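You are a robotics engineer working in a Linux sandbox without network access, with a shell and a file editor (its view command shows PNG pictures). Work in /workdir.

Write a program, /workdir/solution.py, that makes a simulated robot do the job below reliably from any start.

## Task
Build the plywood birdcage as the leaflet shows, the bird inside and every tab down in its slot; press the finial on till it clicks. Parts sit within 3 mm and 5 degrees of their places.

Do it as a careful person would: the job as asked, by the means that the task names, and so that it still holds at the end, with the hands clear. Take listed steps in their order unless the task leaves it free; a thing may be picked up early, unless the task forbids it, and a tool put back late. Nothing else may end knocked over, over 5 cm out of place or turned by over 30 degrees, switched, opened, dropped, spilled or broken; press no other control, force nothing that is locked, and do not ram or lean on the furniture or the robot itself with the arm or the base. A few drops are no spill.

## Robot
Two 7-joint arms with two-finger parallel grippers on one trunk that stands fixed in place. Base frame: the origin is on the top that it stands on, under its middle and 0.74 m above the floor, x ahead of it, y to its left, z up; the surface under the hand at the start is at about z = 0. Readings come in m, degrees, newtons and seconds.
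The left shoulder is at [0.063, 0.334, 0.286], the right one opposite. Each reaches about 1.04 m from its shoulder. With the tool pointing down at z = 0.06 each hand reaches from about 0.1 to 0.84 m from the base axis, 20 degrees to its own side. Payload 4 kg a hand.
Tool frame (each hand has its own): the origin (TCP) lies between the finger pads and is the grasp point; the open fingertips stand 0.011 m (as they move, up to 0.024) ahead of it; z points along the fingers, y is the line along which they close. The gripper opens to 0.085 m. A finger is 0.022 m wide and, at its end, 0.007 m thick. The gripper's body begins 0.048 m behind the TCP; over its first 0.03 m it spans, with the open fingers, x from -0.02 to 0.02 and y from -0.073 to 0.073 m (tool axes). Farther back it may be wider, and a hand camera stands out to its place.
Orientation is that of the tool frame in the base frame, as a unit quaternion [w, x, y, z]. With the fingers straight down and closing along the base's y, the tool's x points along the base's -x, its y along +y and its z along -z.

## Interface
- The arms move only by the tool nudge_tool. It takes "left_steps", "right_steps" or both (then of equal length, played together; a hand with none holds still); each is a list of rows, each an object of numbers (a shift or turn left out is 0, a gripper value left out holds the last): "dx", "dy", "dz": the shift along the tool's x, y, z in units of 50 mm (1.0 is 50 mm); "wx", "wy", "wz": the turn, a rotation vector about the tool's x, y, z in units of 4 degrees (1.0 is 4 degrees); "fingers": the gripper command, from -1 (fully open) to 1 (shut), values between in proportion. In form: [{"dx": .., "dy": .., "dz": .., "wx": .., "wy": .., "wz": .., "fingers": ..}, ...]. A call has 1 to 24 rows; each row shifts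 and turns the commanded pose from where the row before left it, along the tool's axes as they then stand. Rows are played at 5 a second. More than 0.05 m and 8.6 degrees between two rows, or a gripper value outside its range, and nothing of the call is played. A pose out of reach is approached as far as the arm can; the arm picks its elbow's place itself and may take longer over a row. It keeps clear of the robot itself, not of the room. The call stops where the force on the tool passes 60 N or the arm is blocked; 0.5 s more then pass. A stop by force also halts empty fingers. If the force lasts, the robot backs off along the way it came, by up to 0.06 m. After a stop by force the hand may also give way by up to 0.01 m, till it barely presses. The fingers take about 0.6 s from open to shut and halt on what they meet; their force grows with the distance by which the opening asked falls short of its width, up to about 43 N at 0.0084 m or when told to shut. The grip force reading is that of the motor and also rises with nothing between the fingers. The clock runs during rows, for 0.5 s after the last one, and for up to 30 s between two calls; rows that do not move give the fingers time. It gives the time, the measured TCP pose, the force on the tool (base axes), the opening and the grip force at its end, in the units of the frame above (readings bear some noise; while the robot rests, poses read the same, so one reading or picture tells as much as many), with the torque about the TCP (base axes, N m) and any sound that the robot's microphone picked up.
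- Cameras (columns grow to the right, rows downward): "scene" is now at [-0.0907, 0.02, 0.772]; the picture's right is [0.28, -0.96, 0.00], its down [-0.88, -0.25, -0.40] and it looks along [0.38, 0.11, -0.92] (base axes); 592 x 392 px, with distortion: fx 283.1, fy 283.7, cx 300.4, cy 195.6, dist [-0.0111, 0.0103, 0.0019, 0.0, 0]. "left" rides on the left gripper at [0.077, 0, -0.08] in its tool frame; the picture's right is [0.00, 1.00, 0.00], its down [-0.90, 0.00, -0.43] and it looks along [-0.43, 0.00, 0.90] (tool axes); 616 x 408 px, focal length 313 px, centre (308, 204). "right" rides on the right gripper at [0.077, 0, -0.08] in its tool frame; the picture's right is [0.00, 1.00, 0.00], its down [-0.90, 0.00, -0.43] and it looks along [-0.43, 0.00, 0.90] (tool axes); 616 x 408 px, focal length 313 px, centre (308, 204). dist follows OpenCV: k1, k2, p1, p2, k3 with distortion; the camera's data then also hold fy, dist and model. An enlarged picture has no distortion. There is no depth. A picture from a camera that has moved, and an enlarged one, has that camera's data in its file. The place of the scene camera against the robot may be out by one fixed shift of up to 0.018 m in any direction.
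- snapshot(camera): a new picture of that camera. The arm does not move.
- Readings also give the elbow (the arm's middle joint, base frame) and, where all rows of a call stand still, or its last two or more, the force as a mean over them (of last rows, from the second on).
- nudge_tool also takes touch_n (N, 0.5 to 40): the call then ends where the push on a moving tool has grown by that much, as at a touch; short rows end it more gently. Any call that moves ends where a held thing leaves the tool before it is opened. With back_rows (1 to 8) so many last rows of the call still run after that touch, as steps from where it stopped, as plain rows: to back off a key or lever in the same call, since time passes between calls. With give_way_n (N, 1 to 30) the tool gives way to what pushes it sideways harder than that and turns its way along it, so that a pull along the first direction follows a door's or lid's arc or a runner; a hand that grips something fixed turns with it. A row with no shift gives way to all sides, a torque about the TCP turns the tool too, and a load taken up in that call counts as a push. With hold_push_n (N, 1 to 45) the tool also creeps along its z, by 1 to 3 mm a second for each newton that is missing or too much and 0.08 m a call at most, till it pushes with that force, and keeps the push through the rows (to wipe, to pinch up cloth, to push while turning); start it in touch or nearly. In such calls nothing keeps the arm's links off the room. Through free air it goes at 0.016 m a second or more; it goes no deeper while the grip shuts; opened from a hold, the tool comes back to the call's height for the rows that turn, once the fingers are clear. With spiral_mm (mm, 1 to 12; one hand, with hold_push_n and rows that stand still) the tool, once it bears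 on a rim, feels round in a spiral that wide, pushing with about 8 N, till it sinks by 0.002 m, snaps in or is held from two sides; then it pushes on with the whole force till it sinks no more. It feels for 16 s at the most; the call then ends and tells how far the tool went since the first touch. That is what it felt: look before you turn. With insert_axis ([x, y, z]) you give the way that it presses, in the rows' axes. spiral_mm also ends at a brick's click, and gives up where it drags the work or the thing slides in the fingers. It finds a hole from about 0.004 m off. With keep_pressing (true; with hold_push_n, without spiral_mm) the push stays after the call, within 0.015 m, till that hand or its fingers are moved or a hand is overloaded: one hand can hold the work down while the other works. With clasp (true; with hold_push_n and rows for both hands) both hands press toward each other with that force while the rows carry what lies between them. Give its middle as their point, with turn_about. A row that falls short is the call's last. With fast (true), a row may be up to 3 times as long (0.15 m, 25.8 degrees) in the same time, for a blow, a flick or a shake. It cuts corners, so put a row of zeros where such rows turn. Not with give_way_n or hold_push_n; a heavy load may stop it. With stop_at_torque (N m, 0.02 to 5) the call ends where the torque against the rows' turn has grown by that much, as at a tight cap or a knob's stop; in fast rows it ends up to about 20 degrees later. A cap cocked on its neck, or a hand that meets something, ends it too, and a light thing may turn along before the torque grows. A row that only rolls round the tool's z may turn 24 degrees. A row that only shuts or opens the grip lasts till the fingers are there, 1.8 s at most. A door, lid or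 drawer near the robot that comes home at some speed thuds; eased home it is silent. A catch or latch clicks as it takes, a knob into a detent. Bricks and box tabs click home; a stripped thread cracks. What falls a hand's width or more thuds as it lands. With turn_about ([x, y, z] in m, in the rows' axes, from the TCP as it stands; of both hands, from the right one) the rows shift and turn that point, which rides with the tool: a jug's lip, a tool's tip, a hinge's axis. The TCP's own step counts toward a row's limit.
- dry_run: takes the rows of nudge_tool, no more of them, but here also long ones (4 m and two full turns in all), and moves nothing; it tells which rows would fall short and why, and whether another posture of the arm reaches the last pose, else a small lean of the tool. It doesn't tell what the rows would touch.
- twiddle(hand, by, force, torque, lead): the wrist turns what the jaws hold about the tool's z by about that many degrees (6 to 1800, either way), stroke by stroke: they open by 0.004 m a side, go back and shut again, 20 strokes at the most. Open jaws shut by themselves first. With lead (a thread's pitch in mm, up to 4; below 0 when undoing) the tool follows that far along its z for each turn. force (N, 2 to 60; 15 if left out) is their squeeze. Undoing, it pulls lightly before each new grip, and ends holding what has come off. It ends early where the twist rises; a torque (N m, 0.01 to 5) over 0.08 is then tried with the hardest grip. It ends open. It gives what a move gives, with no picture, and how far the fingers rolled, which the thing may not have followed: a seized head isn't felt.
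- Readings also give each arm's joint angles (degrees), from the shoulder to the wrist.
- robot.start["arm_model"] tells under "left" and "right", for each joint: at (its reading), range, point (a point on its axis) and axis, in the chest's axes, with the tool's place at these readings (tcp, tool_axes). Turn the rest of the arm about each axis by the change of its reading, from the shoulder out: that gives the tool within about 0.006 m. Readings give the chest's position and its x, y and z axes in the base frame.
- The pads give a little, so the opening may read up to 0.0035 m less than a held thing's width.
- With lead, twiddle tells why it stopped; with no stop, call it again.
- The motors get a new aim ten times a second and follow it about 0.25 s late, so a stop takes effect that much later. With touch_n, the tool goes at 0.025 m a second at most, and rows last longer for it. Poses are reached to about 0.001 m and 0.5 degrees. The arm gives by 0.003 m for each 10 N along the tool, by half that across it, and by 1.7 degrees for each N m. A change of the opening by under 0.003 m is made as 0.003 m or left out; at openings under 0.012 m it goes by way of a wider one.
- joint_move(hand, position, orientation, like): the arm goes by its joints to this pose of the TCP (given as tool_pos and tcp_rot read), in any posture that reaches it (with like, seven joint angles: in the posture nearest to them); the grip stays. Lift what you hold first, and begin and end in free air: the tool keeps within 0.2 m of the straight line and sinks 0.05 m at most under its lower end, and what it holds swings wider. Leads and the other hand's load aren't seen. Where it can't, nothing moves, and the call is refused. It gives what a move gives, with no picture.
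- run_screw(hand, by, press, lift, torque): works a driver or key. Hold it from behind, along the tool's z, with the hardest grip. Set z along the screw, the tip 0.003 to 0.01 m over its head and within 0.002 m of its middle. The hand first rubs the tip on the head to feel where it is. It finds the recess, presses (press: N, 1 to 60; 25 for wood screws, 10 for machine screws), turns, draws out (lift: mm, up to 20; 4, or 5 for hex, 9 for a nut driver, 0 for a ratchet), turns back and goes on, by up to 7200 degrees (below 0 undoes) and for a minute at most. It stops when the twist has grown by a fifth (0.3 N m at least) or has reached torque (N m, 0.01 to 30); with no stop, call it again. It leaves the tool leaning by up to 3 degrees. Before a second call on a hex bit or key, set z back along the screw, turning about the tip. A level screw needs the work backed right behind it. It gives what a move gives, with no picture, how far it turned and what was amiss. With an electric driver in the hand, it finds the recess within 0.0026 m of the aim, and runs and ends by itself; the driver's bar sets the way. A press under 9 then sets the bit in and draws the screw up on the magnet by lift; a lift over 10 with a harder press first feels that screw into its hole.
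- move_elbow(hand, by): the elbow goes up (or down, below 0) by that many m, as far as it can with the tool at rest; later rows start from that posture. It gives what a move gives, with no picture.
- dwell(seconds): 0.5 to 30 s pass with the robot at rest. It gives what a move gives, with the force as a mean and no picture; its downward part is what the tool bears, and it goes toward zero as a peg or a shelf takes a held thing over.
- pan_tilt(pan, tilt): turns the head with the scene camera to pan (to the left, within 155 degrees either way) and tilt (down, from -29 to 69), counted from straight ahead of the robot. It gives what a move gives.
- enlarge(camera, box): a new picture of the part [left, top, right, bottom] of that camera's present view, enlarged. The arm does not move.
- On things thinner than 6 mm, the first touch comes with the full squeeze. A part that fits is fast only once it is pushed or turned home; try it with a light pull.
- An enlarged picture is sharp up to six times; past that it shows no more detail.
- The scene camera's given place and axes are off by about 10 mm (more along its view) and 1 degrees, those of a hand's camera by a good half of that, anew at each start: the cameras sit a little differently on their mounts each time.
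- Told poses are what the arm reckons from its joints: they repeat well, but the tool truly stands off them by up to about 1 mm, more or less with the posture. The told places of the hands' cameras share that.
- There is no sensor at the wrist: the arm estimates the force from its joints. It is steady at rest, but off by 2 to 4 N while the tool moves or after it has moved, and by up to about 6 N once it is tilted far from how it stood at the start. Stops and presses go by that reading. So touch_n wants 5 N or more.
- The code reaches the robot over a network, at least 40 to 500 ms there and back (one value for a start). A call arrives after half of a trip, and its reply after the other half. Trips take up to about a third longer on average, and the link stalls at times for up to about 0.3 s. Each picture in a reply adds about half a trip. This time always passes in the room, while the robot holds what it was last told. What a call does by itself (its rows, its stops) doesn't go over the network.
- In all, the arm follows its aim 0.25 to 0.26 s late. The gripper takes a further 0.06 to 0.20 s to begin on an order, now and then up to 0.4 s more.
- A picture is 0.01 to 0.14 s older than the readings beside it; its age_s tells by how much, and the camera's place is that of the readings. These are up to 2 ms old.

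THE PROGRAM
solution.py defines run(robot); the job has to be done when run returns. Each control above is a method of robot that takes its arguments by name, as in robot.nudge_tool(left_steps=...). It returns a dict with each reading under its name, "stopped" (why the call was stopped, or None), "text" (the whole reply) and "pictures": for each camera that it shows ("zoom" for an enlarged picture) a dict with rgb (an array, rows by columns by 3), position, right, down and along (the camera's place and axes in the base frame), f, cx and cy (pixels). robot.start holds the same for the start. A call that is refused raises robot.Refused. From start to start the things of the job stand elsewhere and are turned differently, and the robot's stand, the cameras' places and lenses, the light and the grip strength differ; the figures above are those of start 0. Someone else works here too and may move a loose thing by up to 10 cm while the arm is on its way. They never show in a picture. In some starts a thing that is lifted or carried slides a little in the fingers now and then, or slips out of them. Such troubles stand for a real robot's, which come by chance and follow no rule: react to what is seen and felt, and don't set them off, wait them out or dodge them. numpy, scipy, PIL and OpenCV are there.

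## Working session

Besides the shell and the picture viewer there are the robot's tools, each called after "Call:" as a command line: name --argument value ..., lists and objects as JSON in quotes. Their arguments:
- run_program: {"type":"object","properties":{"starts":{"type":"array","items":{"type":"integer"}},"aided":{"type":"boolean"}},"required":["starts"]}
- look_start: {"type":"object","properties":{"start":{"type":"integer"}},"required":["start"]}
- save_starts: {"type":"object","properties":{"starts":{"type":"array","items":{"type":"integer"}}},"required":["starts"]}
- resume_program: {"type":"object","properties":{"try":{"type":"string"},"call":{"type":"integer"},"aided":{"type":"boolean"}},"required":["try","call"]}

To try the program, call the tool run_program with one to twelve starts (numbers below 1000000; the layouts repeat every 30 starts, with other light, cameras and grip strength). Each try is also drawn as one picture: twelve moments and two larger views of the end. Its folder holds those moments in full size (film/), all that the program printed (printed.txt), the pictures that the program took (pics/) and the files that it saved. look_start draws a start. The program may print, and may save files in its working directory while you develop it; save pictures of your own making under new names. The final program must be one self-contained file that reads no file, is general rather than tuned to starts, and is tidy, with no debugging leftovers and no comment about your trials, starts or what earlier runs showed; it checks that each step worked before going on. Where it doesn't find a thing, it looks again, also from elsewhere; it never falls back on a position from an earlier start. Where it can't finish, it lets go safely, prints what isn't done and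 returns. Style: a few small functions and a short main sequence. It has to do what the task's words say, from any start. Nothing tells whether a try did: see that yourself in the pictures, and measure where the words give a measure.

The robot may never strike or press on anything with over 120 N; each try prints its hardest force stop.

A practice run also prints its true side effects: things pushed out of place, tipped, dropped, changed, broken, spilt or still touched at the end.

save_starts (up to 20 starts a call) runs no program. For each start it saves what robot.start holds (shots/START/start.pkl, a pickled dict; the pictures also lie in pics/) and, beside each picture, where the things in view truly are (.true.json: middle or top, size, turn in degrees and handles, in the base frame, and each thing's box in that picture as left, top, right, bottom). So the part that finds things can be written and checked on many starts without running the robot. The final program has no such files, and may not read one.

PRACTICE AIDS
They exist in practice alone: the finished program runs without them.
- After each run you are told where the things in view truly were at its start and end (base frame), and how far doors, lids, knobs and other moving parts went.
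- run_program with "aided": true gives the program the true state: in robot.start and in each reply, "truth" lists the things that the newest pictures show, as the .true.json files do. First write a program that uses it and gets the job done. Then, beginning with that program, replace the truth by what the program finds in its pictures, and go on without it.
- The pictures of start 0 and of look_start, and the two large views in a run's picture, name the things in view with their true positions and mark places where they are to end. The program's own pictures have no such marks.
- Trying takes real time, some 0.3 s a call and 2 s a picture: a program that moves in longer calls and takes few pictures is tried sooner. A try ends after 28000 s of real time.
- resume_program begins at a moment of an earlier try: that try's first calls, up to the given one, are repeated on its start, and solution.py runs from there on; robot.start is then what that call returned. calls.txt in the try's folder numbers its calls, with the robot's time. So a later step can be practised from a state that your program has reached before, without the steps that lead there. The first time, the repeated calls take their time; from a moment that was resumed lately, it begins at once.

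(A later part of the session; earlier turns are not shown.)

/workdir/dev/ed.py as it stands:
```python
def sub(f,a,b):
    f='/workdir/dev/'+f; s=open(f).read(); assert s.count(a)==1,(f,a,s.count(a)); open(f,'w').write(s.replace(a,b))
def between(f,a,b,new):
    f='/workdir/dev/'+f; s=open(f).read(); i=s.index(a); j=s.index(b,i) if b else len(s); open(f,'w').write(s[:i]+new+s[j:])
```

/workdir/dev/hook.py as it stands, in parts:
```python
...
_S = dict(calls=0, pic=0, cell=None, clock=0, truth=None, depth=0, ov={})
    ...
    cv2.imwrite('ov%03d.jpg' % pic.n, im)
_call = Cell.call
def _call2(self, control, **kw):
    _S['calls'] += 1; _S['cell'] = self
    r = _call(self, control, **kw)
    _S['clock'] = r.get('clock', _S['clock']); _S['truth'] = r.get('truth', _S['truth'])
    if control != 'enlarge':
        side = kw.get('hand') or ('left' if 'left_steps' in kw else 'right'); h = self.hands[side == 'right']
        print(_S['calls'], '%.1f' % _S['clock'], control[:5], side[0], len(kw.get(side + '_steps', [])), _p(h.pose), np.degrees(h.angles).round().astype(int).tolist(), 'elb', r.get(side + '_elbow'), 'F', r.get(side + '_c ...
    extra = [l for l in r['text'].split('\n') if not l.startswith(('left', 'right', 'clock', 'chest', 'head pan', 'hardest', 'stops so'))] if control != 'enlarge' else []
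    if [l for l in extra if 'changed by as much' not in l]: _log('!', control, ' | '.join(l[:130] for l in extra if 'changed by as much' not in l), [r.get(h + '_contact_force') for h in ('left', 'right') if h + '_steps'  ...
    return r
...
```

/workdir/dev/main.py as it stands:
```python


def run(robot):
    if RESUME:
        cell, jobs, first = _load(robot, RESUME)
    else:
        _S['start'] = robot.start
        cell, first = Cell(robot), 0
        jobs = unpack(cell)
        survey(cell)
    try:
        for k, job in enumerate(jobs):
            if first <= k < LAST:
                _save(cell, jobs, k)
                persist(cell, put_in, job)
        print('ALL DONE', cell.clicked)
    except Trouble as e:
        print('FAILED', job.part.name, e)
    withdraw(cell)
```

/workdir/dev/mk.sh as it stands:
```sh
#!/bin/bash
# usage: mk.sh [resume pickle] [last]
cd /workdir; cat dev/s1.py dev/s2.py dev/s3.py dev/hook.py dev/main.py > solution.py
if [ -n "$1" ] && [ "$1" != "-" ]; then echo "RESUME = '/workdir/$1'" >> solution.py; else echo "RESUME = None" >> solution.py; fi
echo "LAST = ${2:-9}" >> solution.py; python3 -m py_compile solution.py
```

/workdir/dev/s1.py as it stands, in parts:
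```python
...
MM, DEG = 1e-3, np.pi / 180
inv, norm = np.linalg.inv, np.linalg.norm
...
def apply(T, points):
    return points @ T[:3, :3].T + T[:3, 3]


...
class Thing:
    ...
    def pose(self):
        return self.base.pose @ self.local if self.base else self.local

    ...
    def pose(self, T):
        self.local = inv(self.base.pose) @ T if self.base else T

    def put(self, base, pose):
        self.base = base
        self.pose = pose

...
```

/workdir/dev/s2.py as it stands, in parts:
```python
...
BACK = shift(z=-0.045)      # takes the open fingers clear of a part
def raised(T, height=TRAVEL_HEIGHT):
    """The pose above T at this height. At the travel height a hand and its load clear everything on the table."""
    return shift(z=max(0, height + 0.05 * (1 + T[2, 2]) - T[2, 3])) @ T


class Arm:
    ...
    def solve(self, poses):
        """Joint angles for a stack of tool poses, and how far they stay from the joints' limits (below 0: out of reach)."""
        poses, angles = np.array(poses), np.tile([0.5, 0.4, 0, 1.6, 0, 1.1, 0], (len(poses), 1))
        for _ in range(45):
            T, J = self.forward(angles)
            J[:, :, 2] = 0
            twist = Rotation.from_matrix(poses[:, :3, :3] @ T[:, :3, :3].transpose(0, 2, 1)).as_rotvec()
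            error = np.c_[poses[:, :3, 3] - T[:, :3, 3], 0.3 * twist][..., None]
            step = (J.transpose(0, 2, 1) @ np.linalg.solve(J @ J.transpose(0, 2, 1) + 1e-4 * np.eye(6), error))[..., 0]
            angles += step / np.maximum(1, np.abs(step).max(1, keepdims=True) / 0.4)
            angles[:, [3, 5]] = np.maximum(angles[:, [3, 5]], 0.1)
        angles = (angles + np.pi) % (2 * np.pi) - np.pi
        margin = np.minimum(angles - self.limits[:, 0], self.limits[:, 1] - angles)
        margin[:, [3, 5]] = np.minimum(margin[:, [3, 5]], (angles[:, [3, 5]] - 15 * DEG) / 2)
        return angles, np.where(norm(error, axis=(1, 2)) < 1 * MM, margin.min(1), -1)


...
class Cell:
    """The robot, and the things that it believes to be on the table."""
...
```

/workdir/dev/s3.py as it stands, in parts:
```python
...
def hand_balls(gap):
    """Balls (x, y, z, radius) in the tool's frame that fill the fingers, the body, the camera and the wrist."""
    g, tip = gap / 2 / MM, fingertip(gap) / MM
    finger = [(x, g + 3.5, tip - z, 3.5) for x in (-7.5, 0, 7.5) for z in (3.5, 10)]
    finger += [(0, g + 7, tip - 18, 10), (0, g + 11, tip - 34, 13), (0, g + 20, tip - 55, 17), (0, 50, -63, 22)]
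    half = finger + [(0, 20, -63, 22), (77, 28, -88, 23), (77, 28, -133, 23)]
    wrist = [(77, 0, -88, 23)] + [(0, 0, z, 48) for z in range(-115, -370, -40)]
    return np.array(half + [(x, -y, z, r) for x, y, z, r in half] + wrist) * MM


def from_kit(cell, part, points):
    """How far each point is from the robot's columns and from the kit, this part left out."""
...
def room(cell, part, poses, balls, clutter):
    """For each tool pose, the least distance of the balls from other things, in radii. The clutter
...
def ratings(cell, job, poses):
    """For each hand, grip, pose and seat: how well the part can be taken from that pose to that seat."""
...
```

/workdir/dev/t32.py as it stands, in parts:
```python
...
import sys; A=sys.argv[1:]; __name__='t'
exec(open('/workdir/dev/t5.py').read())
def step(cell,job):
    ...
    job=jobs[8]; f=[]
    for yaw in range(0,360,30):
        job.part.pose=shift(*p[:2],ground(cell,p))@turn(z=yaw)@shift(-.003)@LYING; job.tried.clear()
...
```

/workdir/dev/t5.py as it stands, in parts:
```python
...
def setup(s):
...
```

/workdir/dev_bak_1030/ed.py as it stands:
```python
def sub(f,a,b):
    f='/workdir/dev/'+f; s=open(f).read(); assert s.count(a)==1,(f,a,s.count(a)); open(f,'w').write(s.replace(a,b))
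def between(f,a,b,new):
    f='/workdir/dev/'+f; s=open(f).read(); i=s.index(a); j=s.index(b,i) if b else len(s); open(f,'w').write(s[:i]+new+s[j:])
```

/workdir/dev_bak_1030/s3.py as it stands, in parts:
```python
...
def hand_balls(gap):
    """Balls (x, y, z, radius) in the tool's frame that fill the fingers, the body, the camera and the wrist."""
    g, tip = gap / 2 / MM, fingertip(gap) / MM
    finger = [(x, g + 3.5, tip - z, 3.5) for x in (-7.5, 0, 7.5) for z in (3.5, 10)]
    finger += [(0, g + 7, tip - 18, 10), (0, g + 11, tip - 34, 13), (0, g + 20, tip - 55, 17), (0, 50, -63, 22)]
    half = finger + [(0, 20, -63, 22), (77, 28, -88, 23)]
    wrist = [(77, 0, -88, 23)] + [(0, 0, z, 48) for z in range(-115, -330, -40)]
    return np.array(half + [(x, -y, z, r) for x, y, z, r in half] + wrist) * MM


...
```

```bash
cat /tmp/bash_jobs.1000/8e01403f995c/stdout /tmp/bash_jobs.1000/8e01403f995c/stderr
```

```text
0 r4:0.8 r3:1.0 r2:0.8 l8:0.9 l8:1.0 l0:0.6 l0:0.9 l0:0.9 | a3 a3 a6 a8 a9 R9 a3 a3 R9 R8 R7 a9 44
1 l0:0.7 r0:0.9 r0:0.7 r2:0.9 r2:1.0 l0:0.8 l4:0.9 r0:0.4 | R7 a8 a9 R5 R8 a9 a9 R7 a9 a9 R4 R4 45
2 r4:0.8 r2:0.9 r2:1.0 r2:0.9 l9:0.9 l0:0.6 l3:1.0 l0:0.8 | a9 a4 a9 R8 R8 R4 R9 a5 R8 R9 R9 R3 41
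3 l3:0.8 r9:0.1 r2:0.7 r0:0.8 r0:0.7 l2:0.7 l1:0.9 l0:0.9 | a8 a8 a9 a2 R8 a6 a8 R9 R7 a2 a8 a6 48
4 l3:0.9 l7:1.0 l6:1.0 l8:1.0 l7:1.0 l0:0.8 l0:1.0 l2:0.9 | a7 a9 a9 a7 a7 a7 a7 R3 R8 R4 a7 a7 51
5 l3:0.9 r1:0.8 r0:0.8 r3:1.0 r2:0.9 l1:0.7 l3:1.0 l0:0.9 | a5 a2 a4 a5 a5 a4 a4 a5 a7 R4 R4 R4 46
6 r4:0.8 l21:0.3 r2:0.8 r2:0.9 r3:1.0 l0:0.6 l0:0.7 r0:0.7 | a9 a9 R4 R8 a7 a9 a9 a9 a9 R6 a8 a9 49
7 r4:0.8 r0:0.8 r2:1.0 r2:0.8 l8:1.0 l0:0.6 l0:0.9 l2:0.8 | a8 a7 a6 a9 a9 R9 a8 a6 R9 R9 R7 R9 41
8 l3:0.8 l21:0.7 r0:0.8 r0:1.0 r0:0.8 l2:0.6 l3:1.0 l1:0.9 | c6 c2 a7 a8 b4 c6 c9 c6 a2 R9 b2 c2 168
9 l3:0.9 r2:0.8 r0:0.6 r0:0.7 r0:0.8 l1:0.7 l1:0.9 l0:0.9 | a5 a2 a7 a7 a8 R5 R9 a2 R7 R9 R8 R5 43
10 l3:0.8 r0:0.6 r2:0.7 r0:0.8 r0:0.7 l1:0.6 l1:0.9 l0:0.8 | a9 a9 a9 R5 R9 R5 a9 R9 R7 R7 a9 a9 47
11 l2:0.8 l9:1.0 l7:1.0 r0:0.9 r0:0.8 l0:0.7 l0:1.0 l2:1.0 | a8 a8 R8 a8 a8 R8 R8 R8 a9 R9 R8 a8 61
12 r4:0.8 r2:0.9 r0:0.6 r2:0.9 r2:0.9 l0:0.6 l0:0.7 r0:0.6 | R7 R8 R9 R8 R5 R7 a8 a8 a7 R9 R9 R9 40
13 r0:0.7 l28:0.3 r10:0.7 r6:0.7 l19:1.0 l0:0.4 l2:1.0 l0:0.8 | R5 R8 R9 R5 R5 R5 R9 R5 a9 R7 R7 R7 27
14 l2:0.7 r0:0.8 r0:0.7 r0:0.9 r3:1.0 l0:0.7 l0:1.0 l2:1.0 | R6 R5 R9 R8 R5 R6 R9 a9 a8 R9 R9 R9 38
15 l0:0.7 r0:1.0 r0:0.9 r2:1.0 l6:1.0 l0:0.7 l0:1.0 l3:1.0 | a6 a6 R4 a8 R5 R9 R6 R4 R9 a6 a9 a8 43
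16 l3:0.8 l7:1.0 r2:1.0 l2:0.9 l2:1.0 l2:0.8 l1:1.0 l2:1.0 | a7 a7 a9 a8 a7 a7 a7 a7 a7 R5 R7 a9 54
17 l0:0.6 l7:1.0 l6:1.0 l6:1.0 l2:1.0 l0:0.7 l0:0.7 r0:0.7 | R4 R6 R9 R9 R5 R6 R4 a9 R6 R9 R9 R7 37
18 l3:1.0 r0:0.7 r0:0.8 r0:0.9 r2:1.0 l0:0.7 l0:0.9 l2:0.9 | R8 R9 R9 R8 R4 a7 a7 a4 a7 R6 R9 R9 57
19 r4:0.8 r2:0.9 r2:1.0 r6:1.0 l7:1.0 l0:0.6 l3:0.9 l0:0.8 | R8 R6 R9 R8 R6 a6 R6 a6 a6 R7 R9 R8 39
20 l1:0.9 r2:0.9 r0:0.7 r0:0.9 r0:0.9 l0:1.0 l0:0.9 l2:0.7 | a9 a5 a9 R6 R7 R4 R9 R4 R8 R9 R9 a9 42
21 l3:0.8 r1:0.2 r0:0.6 r0:0.8 r0:0.8 l0:0.7 l0:1.0 l2:0.9 | R9 R9 R9 R7 a9 R8 a7 a7 a7 R8 R9 R9 46
22 l3:0.8 l7:1.0 l6:1.0 r2:0.9 l3:0.9 l1:0.6 l1:0.9 l0:0.7 | a9 a9 a9 a2 R7 R9 R6 R9 R9 a2 a9 a9 60
23 r4:0.7 r2:1.0 r2:1.0 r2:0.9 l9:0.9 l1:0.4 l3:1.0 l0:0.7 | a9 a9 R9 R7 R7 R4 R9 a9 a9 R9 R9 R8 59
24 l0:0.7 r4:0.9 r0:0.8 r0:0.9 r0:0.9 l1:0.8 l0:0.8 l2:0.7 | c7 c5 c7 a4 b1 c7 c7 c7 b9 R5 b7 b5 62
25 l2:0.8 r0:0.7 r0:0.6 r0:0.8 r0:0.7 l0:0.6 l0:0.9 l0:0.9 | a8 a9 a9 a3 R9 R9 R7 R9 R8 a3 a9 a8 54
26 r4:0.7 r0:0.8 l9:1.0 l7:1.0 l6:1.0 l0:0.5 l2:1.0 l0:0.8 | a9 a9 a9 R5 R4 a9 a9 R6 R7 R4 a9 a9 41
27 l3:0.8 r0:0.6 r0:0.6 r0:0.7 r2:0.9 l0:0.8 l0:1.0 l2:0.8 | R7 a6 a6 R6 a4 a6 R9 a6 a6 a6 a6 R3 46
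28 r4:0.8 l7:1.0 r3:1.0 r6:1.0 l7:1.0 l0:0.6 l0:0.8 l2:0.8 | a7 a9 a9 R7 R9 R9 R4 R7 R7 R5 a9 a9 41
29 l0:0.6 r0:0.7 r0:0.7 r0:0.9 r0:0.9 l0:0.7 l0:0.7 r0:0.5 | a8 a5 a7 R4 a3 a3 a4 R9 a9 a9 a9 R4 56
```

```bash
cd /workdir; cat > /tmp/t.py <<'EOF'
__name__='t'
exec(open('/workdir/dev/t5.py').read())
for s in (3,21,13):
    cell,jobs,T=setup(s); jobs[0].part.put(jobs[0].seats[0].base,jobs[0].seats[0].pose); job=jobs[1]
    P=job.part.pose@np.array(job.how.grips); tb=ratings(cell,job,[job.part.pose]).max((2,3))
    rm=room(cell,job.part,P,hand_balls(job.opening),False)
    for k,g in enumerate(job.how.grips):
        if rm[k]>0.7:
            b=hand_balls(job.opening); c=apply(P[k],b[:,:3]); d=from_kit(cell,job.part,c)/b[:,3]
            print(s,k,'grip x %.0f lean %.0f'%(g[0,3]*1000,np.degrees(np.arcsin(g[0,2]))),'room %.2f'%rm[k],'ball',(b[d.argmin()]*1000).round(),'reach',[np.degrees(h.arm.solve([P[k],raised(P[k]@BACK)])[1]).round().tolist() for h in cell.hands],'table',tb[:,k].round(2))
EOF
python3 /tmp/t.py; grep -A3 "plan job door" runs/039_start3/log.txt runs/039_start21/log.txt | cut -c1-150; grep -A1 "grasp door" runs/039_start3/log.txt runs/039_start21/log.txt
```

```text
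3 9 grip x 20 lean -24 room 1.13 ball [  0.  50. -63.  22.] reach [[-3.0, 18.0], [2.0, 13.0]] table [0.   0.12]
3 19 grip x 0 lean -36 room 0.84 ball [  0.  50. -63.  22.] reach [[1.0, 20.0], [-3.0, 5.0]] table [0.03 0.  ]
21 1 grip x 0 lean -0 room 0.90 ball [  0.  50. -63.  22.] reach [[-12.0, 12.0], [4.0, 4.0]] table [0.   0.24]
21 3 grip x 0 lean -12 room 1.37 ball [  0.  50. -63.  22.] reach [[-6.0, 16.0], [8.0, 7.0]] table [0.   0.36]
21 6 grip x 0 lean -24 room 0.74 ball [ 77. -28. -88.  23.] reach [[0.0, 19.0], [1.0, 13.0]] table [0. 0.]
21 7 grip x 0 lean -24 room 1.31 ball [   0.    0. -355.   48.] reach [[0.0, 20.0], [1.0, 12.0]] table [0.01 0.06]
21 8 grip x 20 lean -24 room 0.96 ball [   0.    0. -355.   48.] reach [[3.0, 17.0], [0.0, 13.0]] table [0.17 0.01]
21 9 grip x 20 lean -24 room 0.96 ball [   0.    0. -355.   48.] reach [[3.0, 23.0], [0.0, 13.0]] table [0.17 0.  ]
21 11 grip x -20 lean -24 room 1.10 ball [  0.  50. -63.  22.] reach [[-3.0, 18.0], [2.0, 11.0]] table [0.   0.11]
21 15 grip x 20 lean 24 room 0.72 ball [  0.  50. -63.  22.] reach [[-17.0, 8.0], [3.0, -57.0]] table [0. 0.]
13 12 grip x 0 lean 24 room 0.89 ball [  0. -50. -63.  22.] reach [[-4.0, 17.0], [-57.0, -57.0]] table [0. 0.]
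13 13 grip x 0 lean 24 room 0.89 ball [  0.  50. -63.  22.] reach [[-4.0, 17.0], [-57.0, -57.0]] table [0. 0.]
13 16 grip x -20 lean 24 room 1.37 ball [  0. -50. -63.  22.] reach [[-1.0, 19.0], [-57.0, -57.0]] table [0. 0.]
13 17 grip x -20 lean 24 room 1.37 ball [  0.  50. -63.  22.] reach [[-1.0, 19.0], [-57.0, -57.0]] table [0. 0.]
13 20 grip x 20 lean -36 room 0.84 ball [  0. -50. -63.  22.] reach [[-2.0, 18.0], [-1.0, 8.0]] table [0. 0.]
13 21 grip x 20 lean -36 room 0.84 ball [  0.  50. -63.  22.] reach [[-2.0, 18.0], [-1.0, 8.0]] table [0. 0.]
13 24 grip x 0 lean 36 room 1.15 ball [  0. -50. -63.  22.] reach [[2.0, 20.0], [-57.0, -57.0]] table [0.1 0. ]
13 25 grip x 0 lean 36 room 1.15 ball [  0.  50. -63.  22.] reach [[2.0, 19.0], [-57.0, -57.0]] table [0.1 0. ]
13 26 grip x 20 lean 36 room 0.73 ball [  0. -50. -63.  22.] reach [[-1.0, 18.0], [-57.0, -57.0]] table [0. 0.]
13 27 grip x 20 lean 36 room 0.73 ball [  0.  50. -63.  22.] reach [[-1.0, 18.0], [-57.0, -57.0]] table [0. 0.]
13 28 grip x -20 lean 36 room 1.69 ball [  0. -50. -63.  22.] reach [[5.0, 23.0], [-57.0, -57.0]] table [0.27 0.  ]
13 29 grip x -20 lean 36 room 1.51 ball [ 77.  28. -88.  23.] reach [[4.0, 17.0], [-57.0, -57.0]] table [0.22 0.  ]
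runs/039_start3/log.txt: 96   219  plan job door left k21 seat [229.74 30.77 17.90 -0.01 0.00 -114.76] on plinth  calls 0
runs/039_start3/log.txt- 96   219  pick door
runs/039_start3/log.txt-101   233    scan stand 0.85 [0.00 0.00 0.00 0.00 0.00 -2.22]
runs/039_start3/log.txt-101   233    best stand [0.93 0.93] moved 0.9 [242.61 239.89 -0.81 -0.08 0.01 -108.58]
--
runs/039_start21/log.txt: 91   222  plan job door right k1 seat [266.13 -1.62 17.91 -0.02 0.00 -95.04] on plinth  calls 0
runs/039_start21/log.txt- 91   222  pick door
runs/039_start21/log.txt- 97   242    scan stand 0.66 [0.00 0.00 0.00 0.00 0.00 0.00]
runs/039_start21/log.txt- 97   242    best stand [0.84 0.84] moved 3.5 [231.41 204.78 0.53 -0.01 0.05 -107.77]
runs/039_start3/log.txt:106   241    grasp door
runs/039_start3/log.txt-109   246      = gap 0.0039 inhand [0.41 0.00 -0.18 -0.00 0.06 0.00] J [42, 32, -53, 138, 33, 66, -16] TRUE door-est [0.71 0.33 0.69] yaw -109.0 tilt 0 calls 3
--
runs/039_start21/log.txt:101   249    grasp door
runs/039_start21/log.txt-104   256      = gap 0.0041 inhand [0.08 0.00 0.14 0.00 -0.10 -0.00] J [76, 44, -10, 74, 8, 63, 165] TRUE door-est [-0.65 0.92 -0.36] yaw -108.0 tilt 0 calls 3
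```

```bash
cd /workdir; cat > /tmp/e5.py <<'EOF'
exec(open('/workdir/dev/ed.py').read())
sub('s3.py', 'range(-115, -370, -40)', 'range(-115, -330, -40)')
sub('s2.py', '''        return angles, np.where(norm(error, axis=(1, 2)) < 1 * MM, margin.min(1), -1)''',
'''        apart = norm((poses @ [0, 0, -0.3, 1])[:, :2] - self.point[1, :2] * (1, -1), axis=1)    # wrist and other shoulder
        return angles, np.where(norm(error, axis=(1, 2)) < 1 * MM, np.minimum(margin.min(1), 8 * (apart - 0.12)), -1)''')
EOF
python3 /tmp/e5.py; sed -i 's/for yaw in range(0,360,30):/for yaw in range(0,360,int(__import__("os").environ.get("YAW",30))):/' dev/t32.py; (YAW=360 python3 dev/t32.py 3 6 8 > /tmp/a.txt &  YAW=360 python3 dev/t32.py 13 21 1 > /tmp/b.txt; wait); cat /tmp/a.txt /tmp/b.txt | sort -n; dev/mk.sh - 9
```

```text
1 l0:0.7 r0:0.9 r0:0.7 r2:0.9 r2:1.0 l0:0.8 l4:0.9 r0:0.4 | R7 13
3 l3:0.8 l21:0.2 r2:0.7 r0:0.8 r0:0.7 l2:0.7 l1:0.9 l0:0.9 | a8 12
6 r4:0.8 l21:0.3 r2:0.8 r2:0.9 r3:1.0 l0:0.6 l0:0.7 r0:0.7 | a9 14
8 l3:0.8 l21:0.7 r0:0.8 r0:1.0 r0:0.8 l2:0.6 l3:1.0 l1:0.9 | c6 28
13 r0:0.7 l28:0.3 r10:0.7 r10:0.8 l19:1.0 l0:0.4 l2:1.0 l0:0.8 | R5 11
21 l3:0.8 r1:0.2 r0:0.6 r0:0.8 r0:0.8 l0:0.7 l0:1.0 l2:0.9 | R9 12
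```

```bash
cd /workdir; python3 - <<'EOF'
exec(open('/workdir/dev/ed.py').read())
sub('hook.py', "    _S['calls'] += 1; _S['cell'] = self\n", "    if _S['clock'] > _S.get('limit', 1600): raise _Over\n    _S['calls'] += 1; _S['cell'] = self\n")
sub('hook.py', "_call = Cell.call\n", "class _Over(Exception): pass\n_call = Cell.call\n")
sub('main.py', "        print('FAILED', job.part.name, e)\n", "        print('FAILED', job.part.name, e)\n    except _Over:\n        return print('OVER TIME', job.part.name)\n    _S['limit'] = 1e9\n")
EOF
dev/mk.sh - 9
```

```text
(no output)
```

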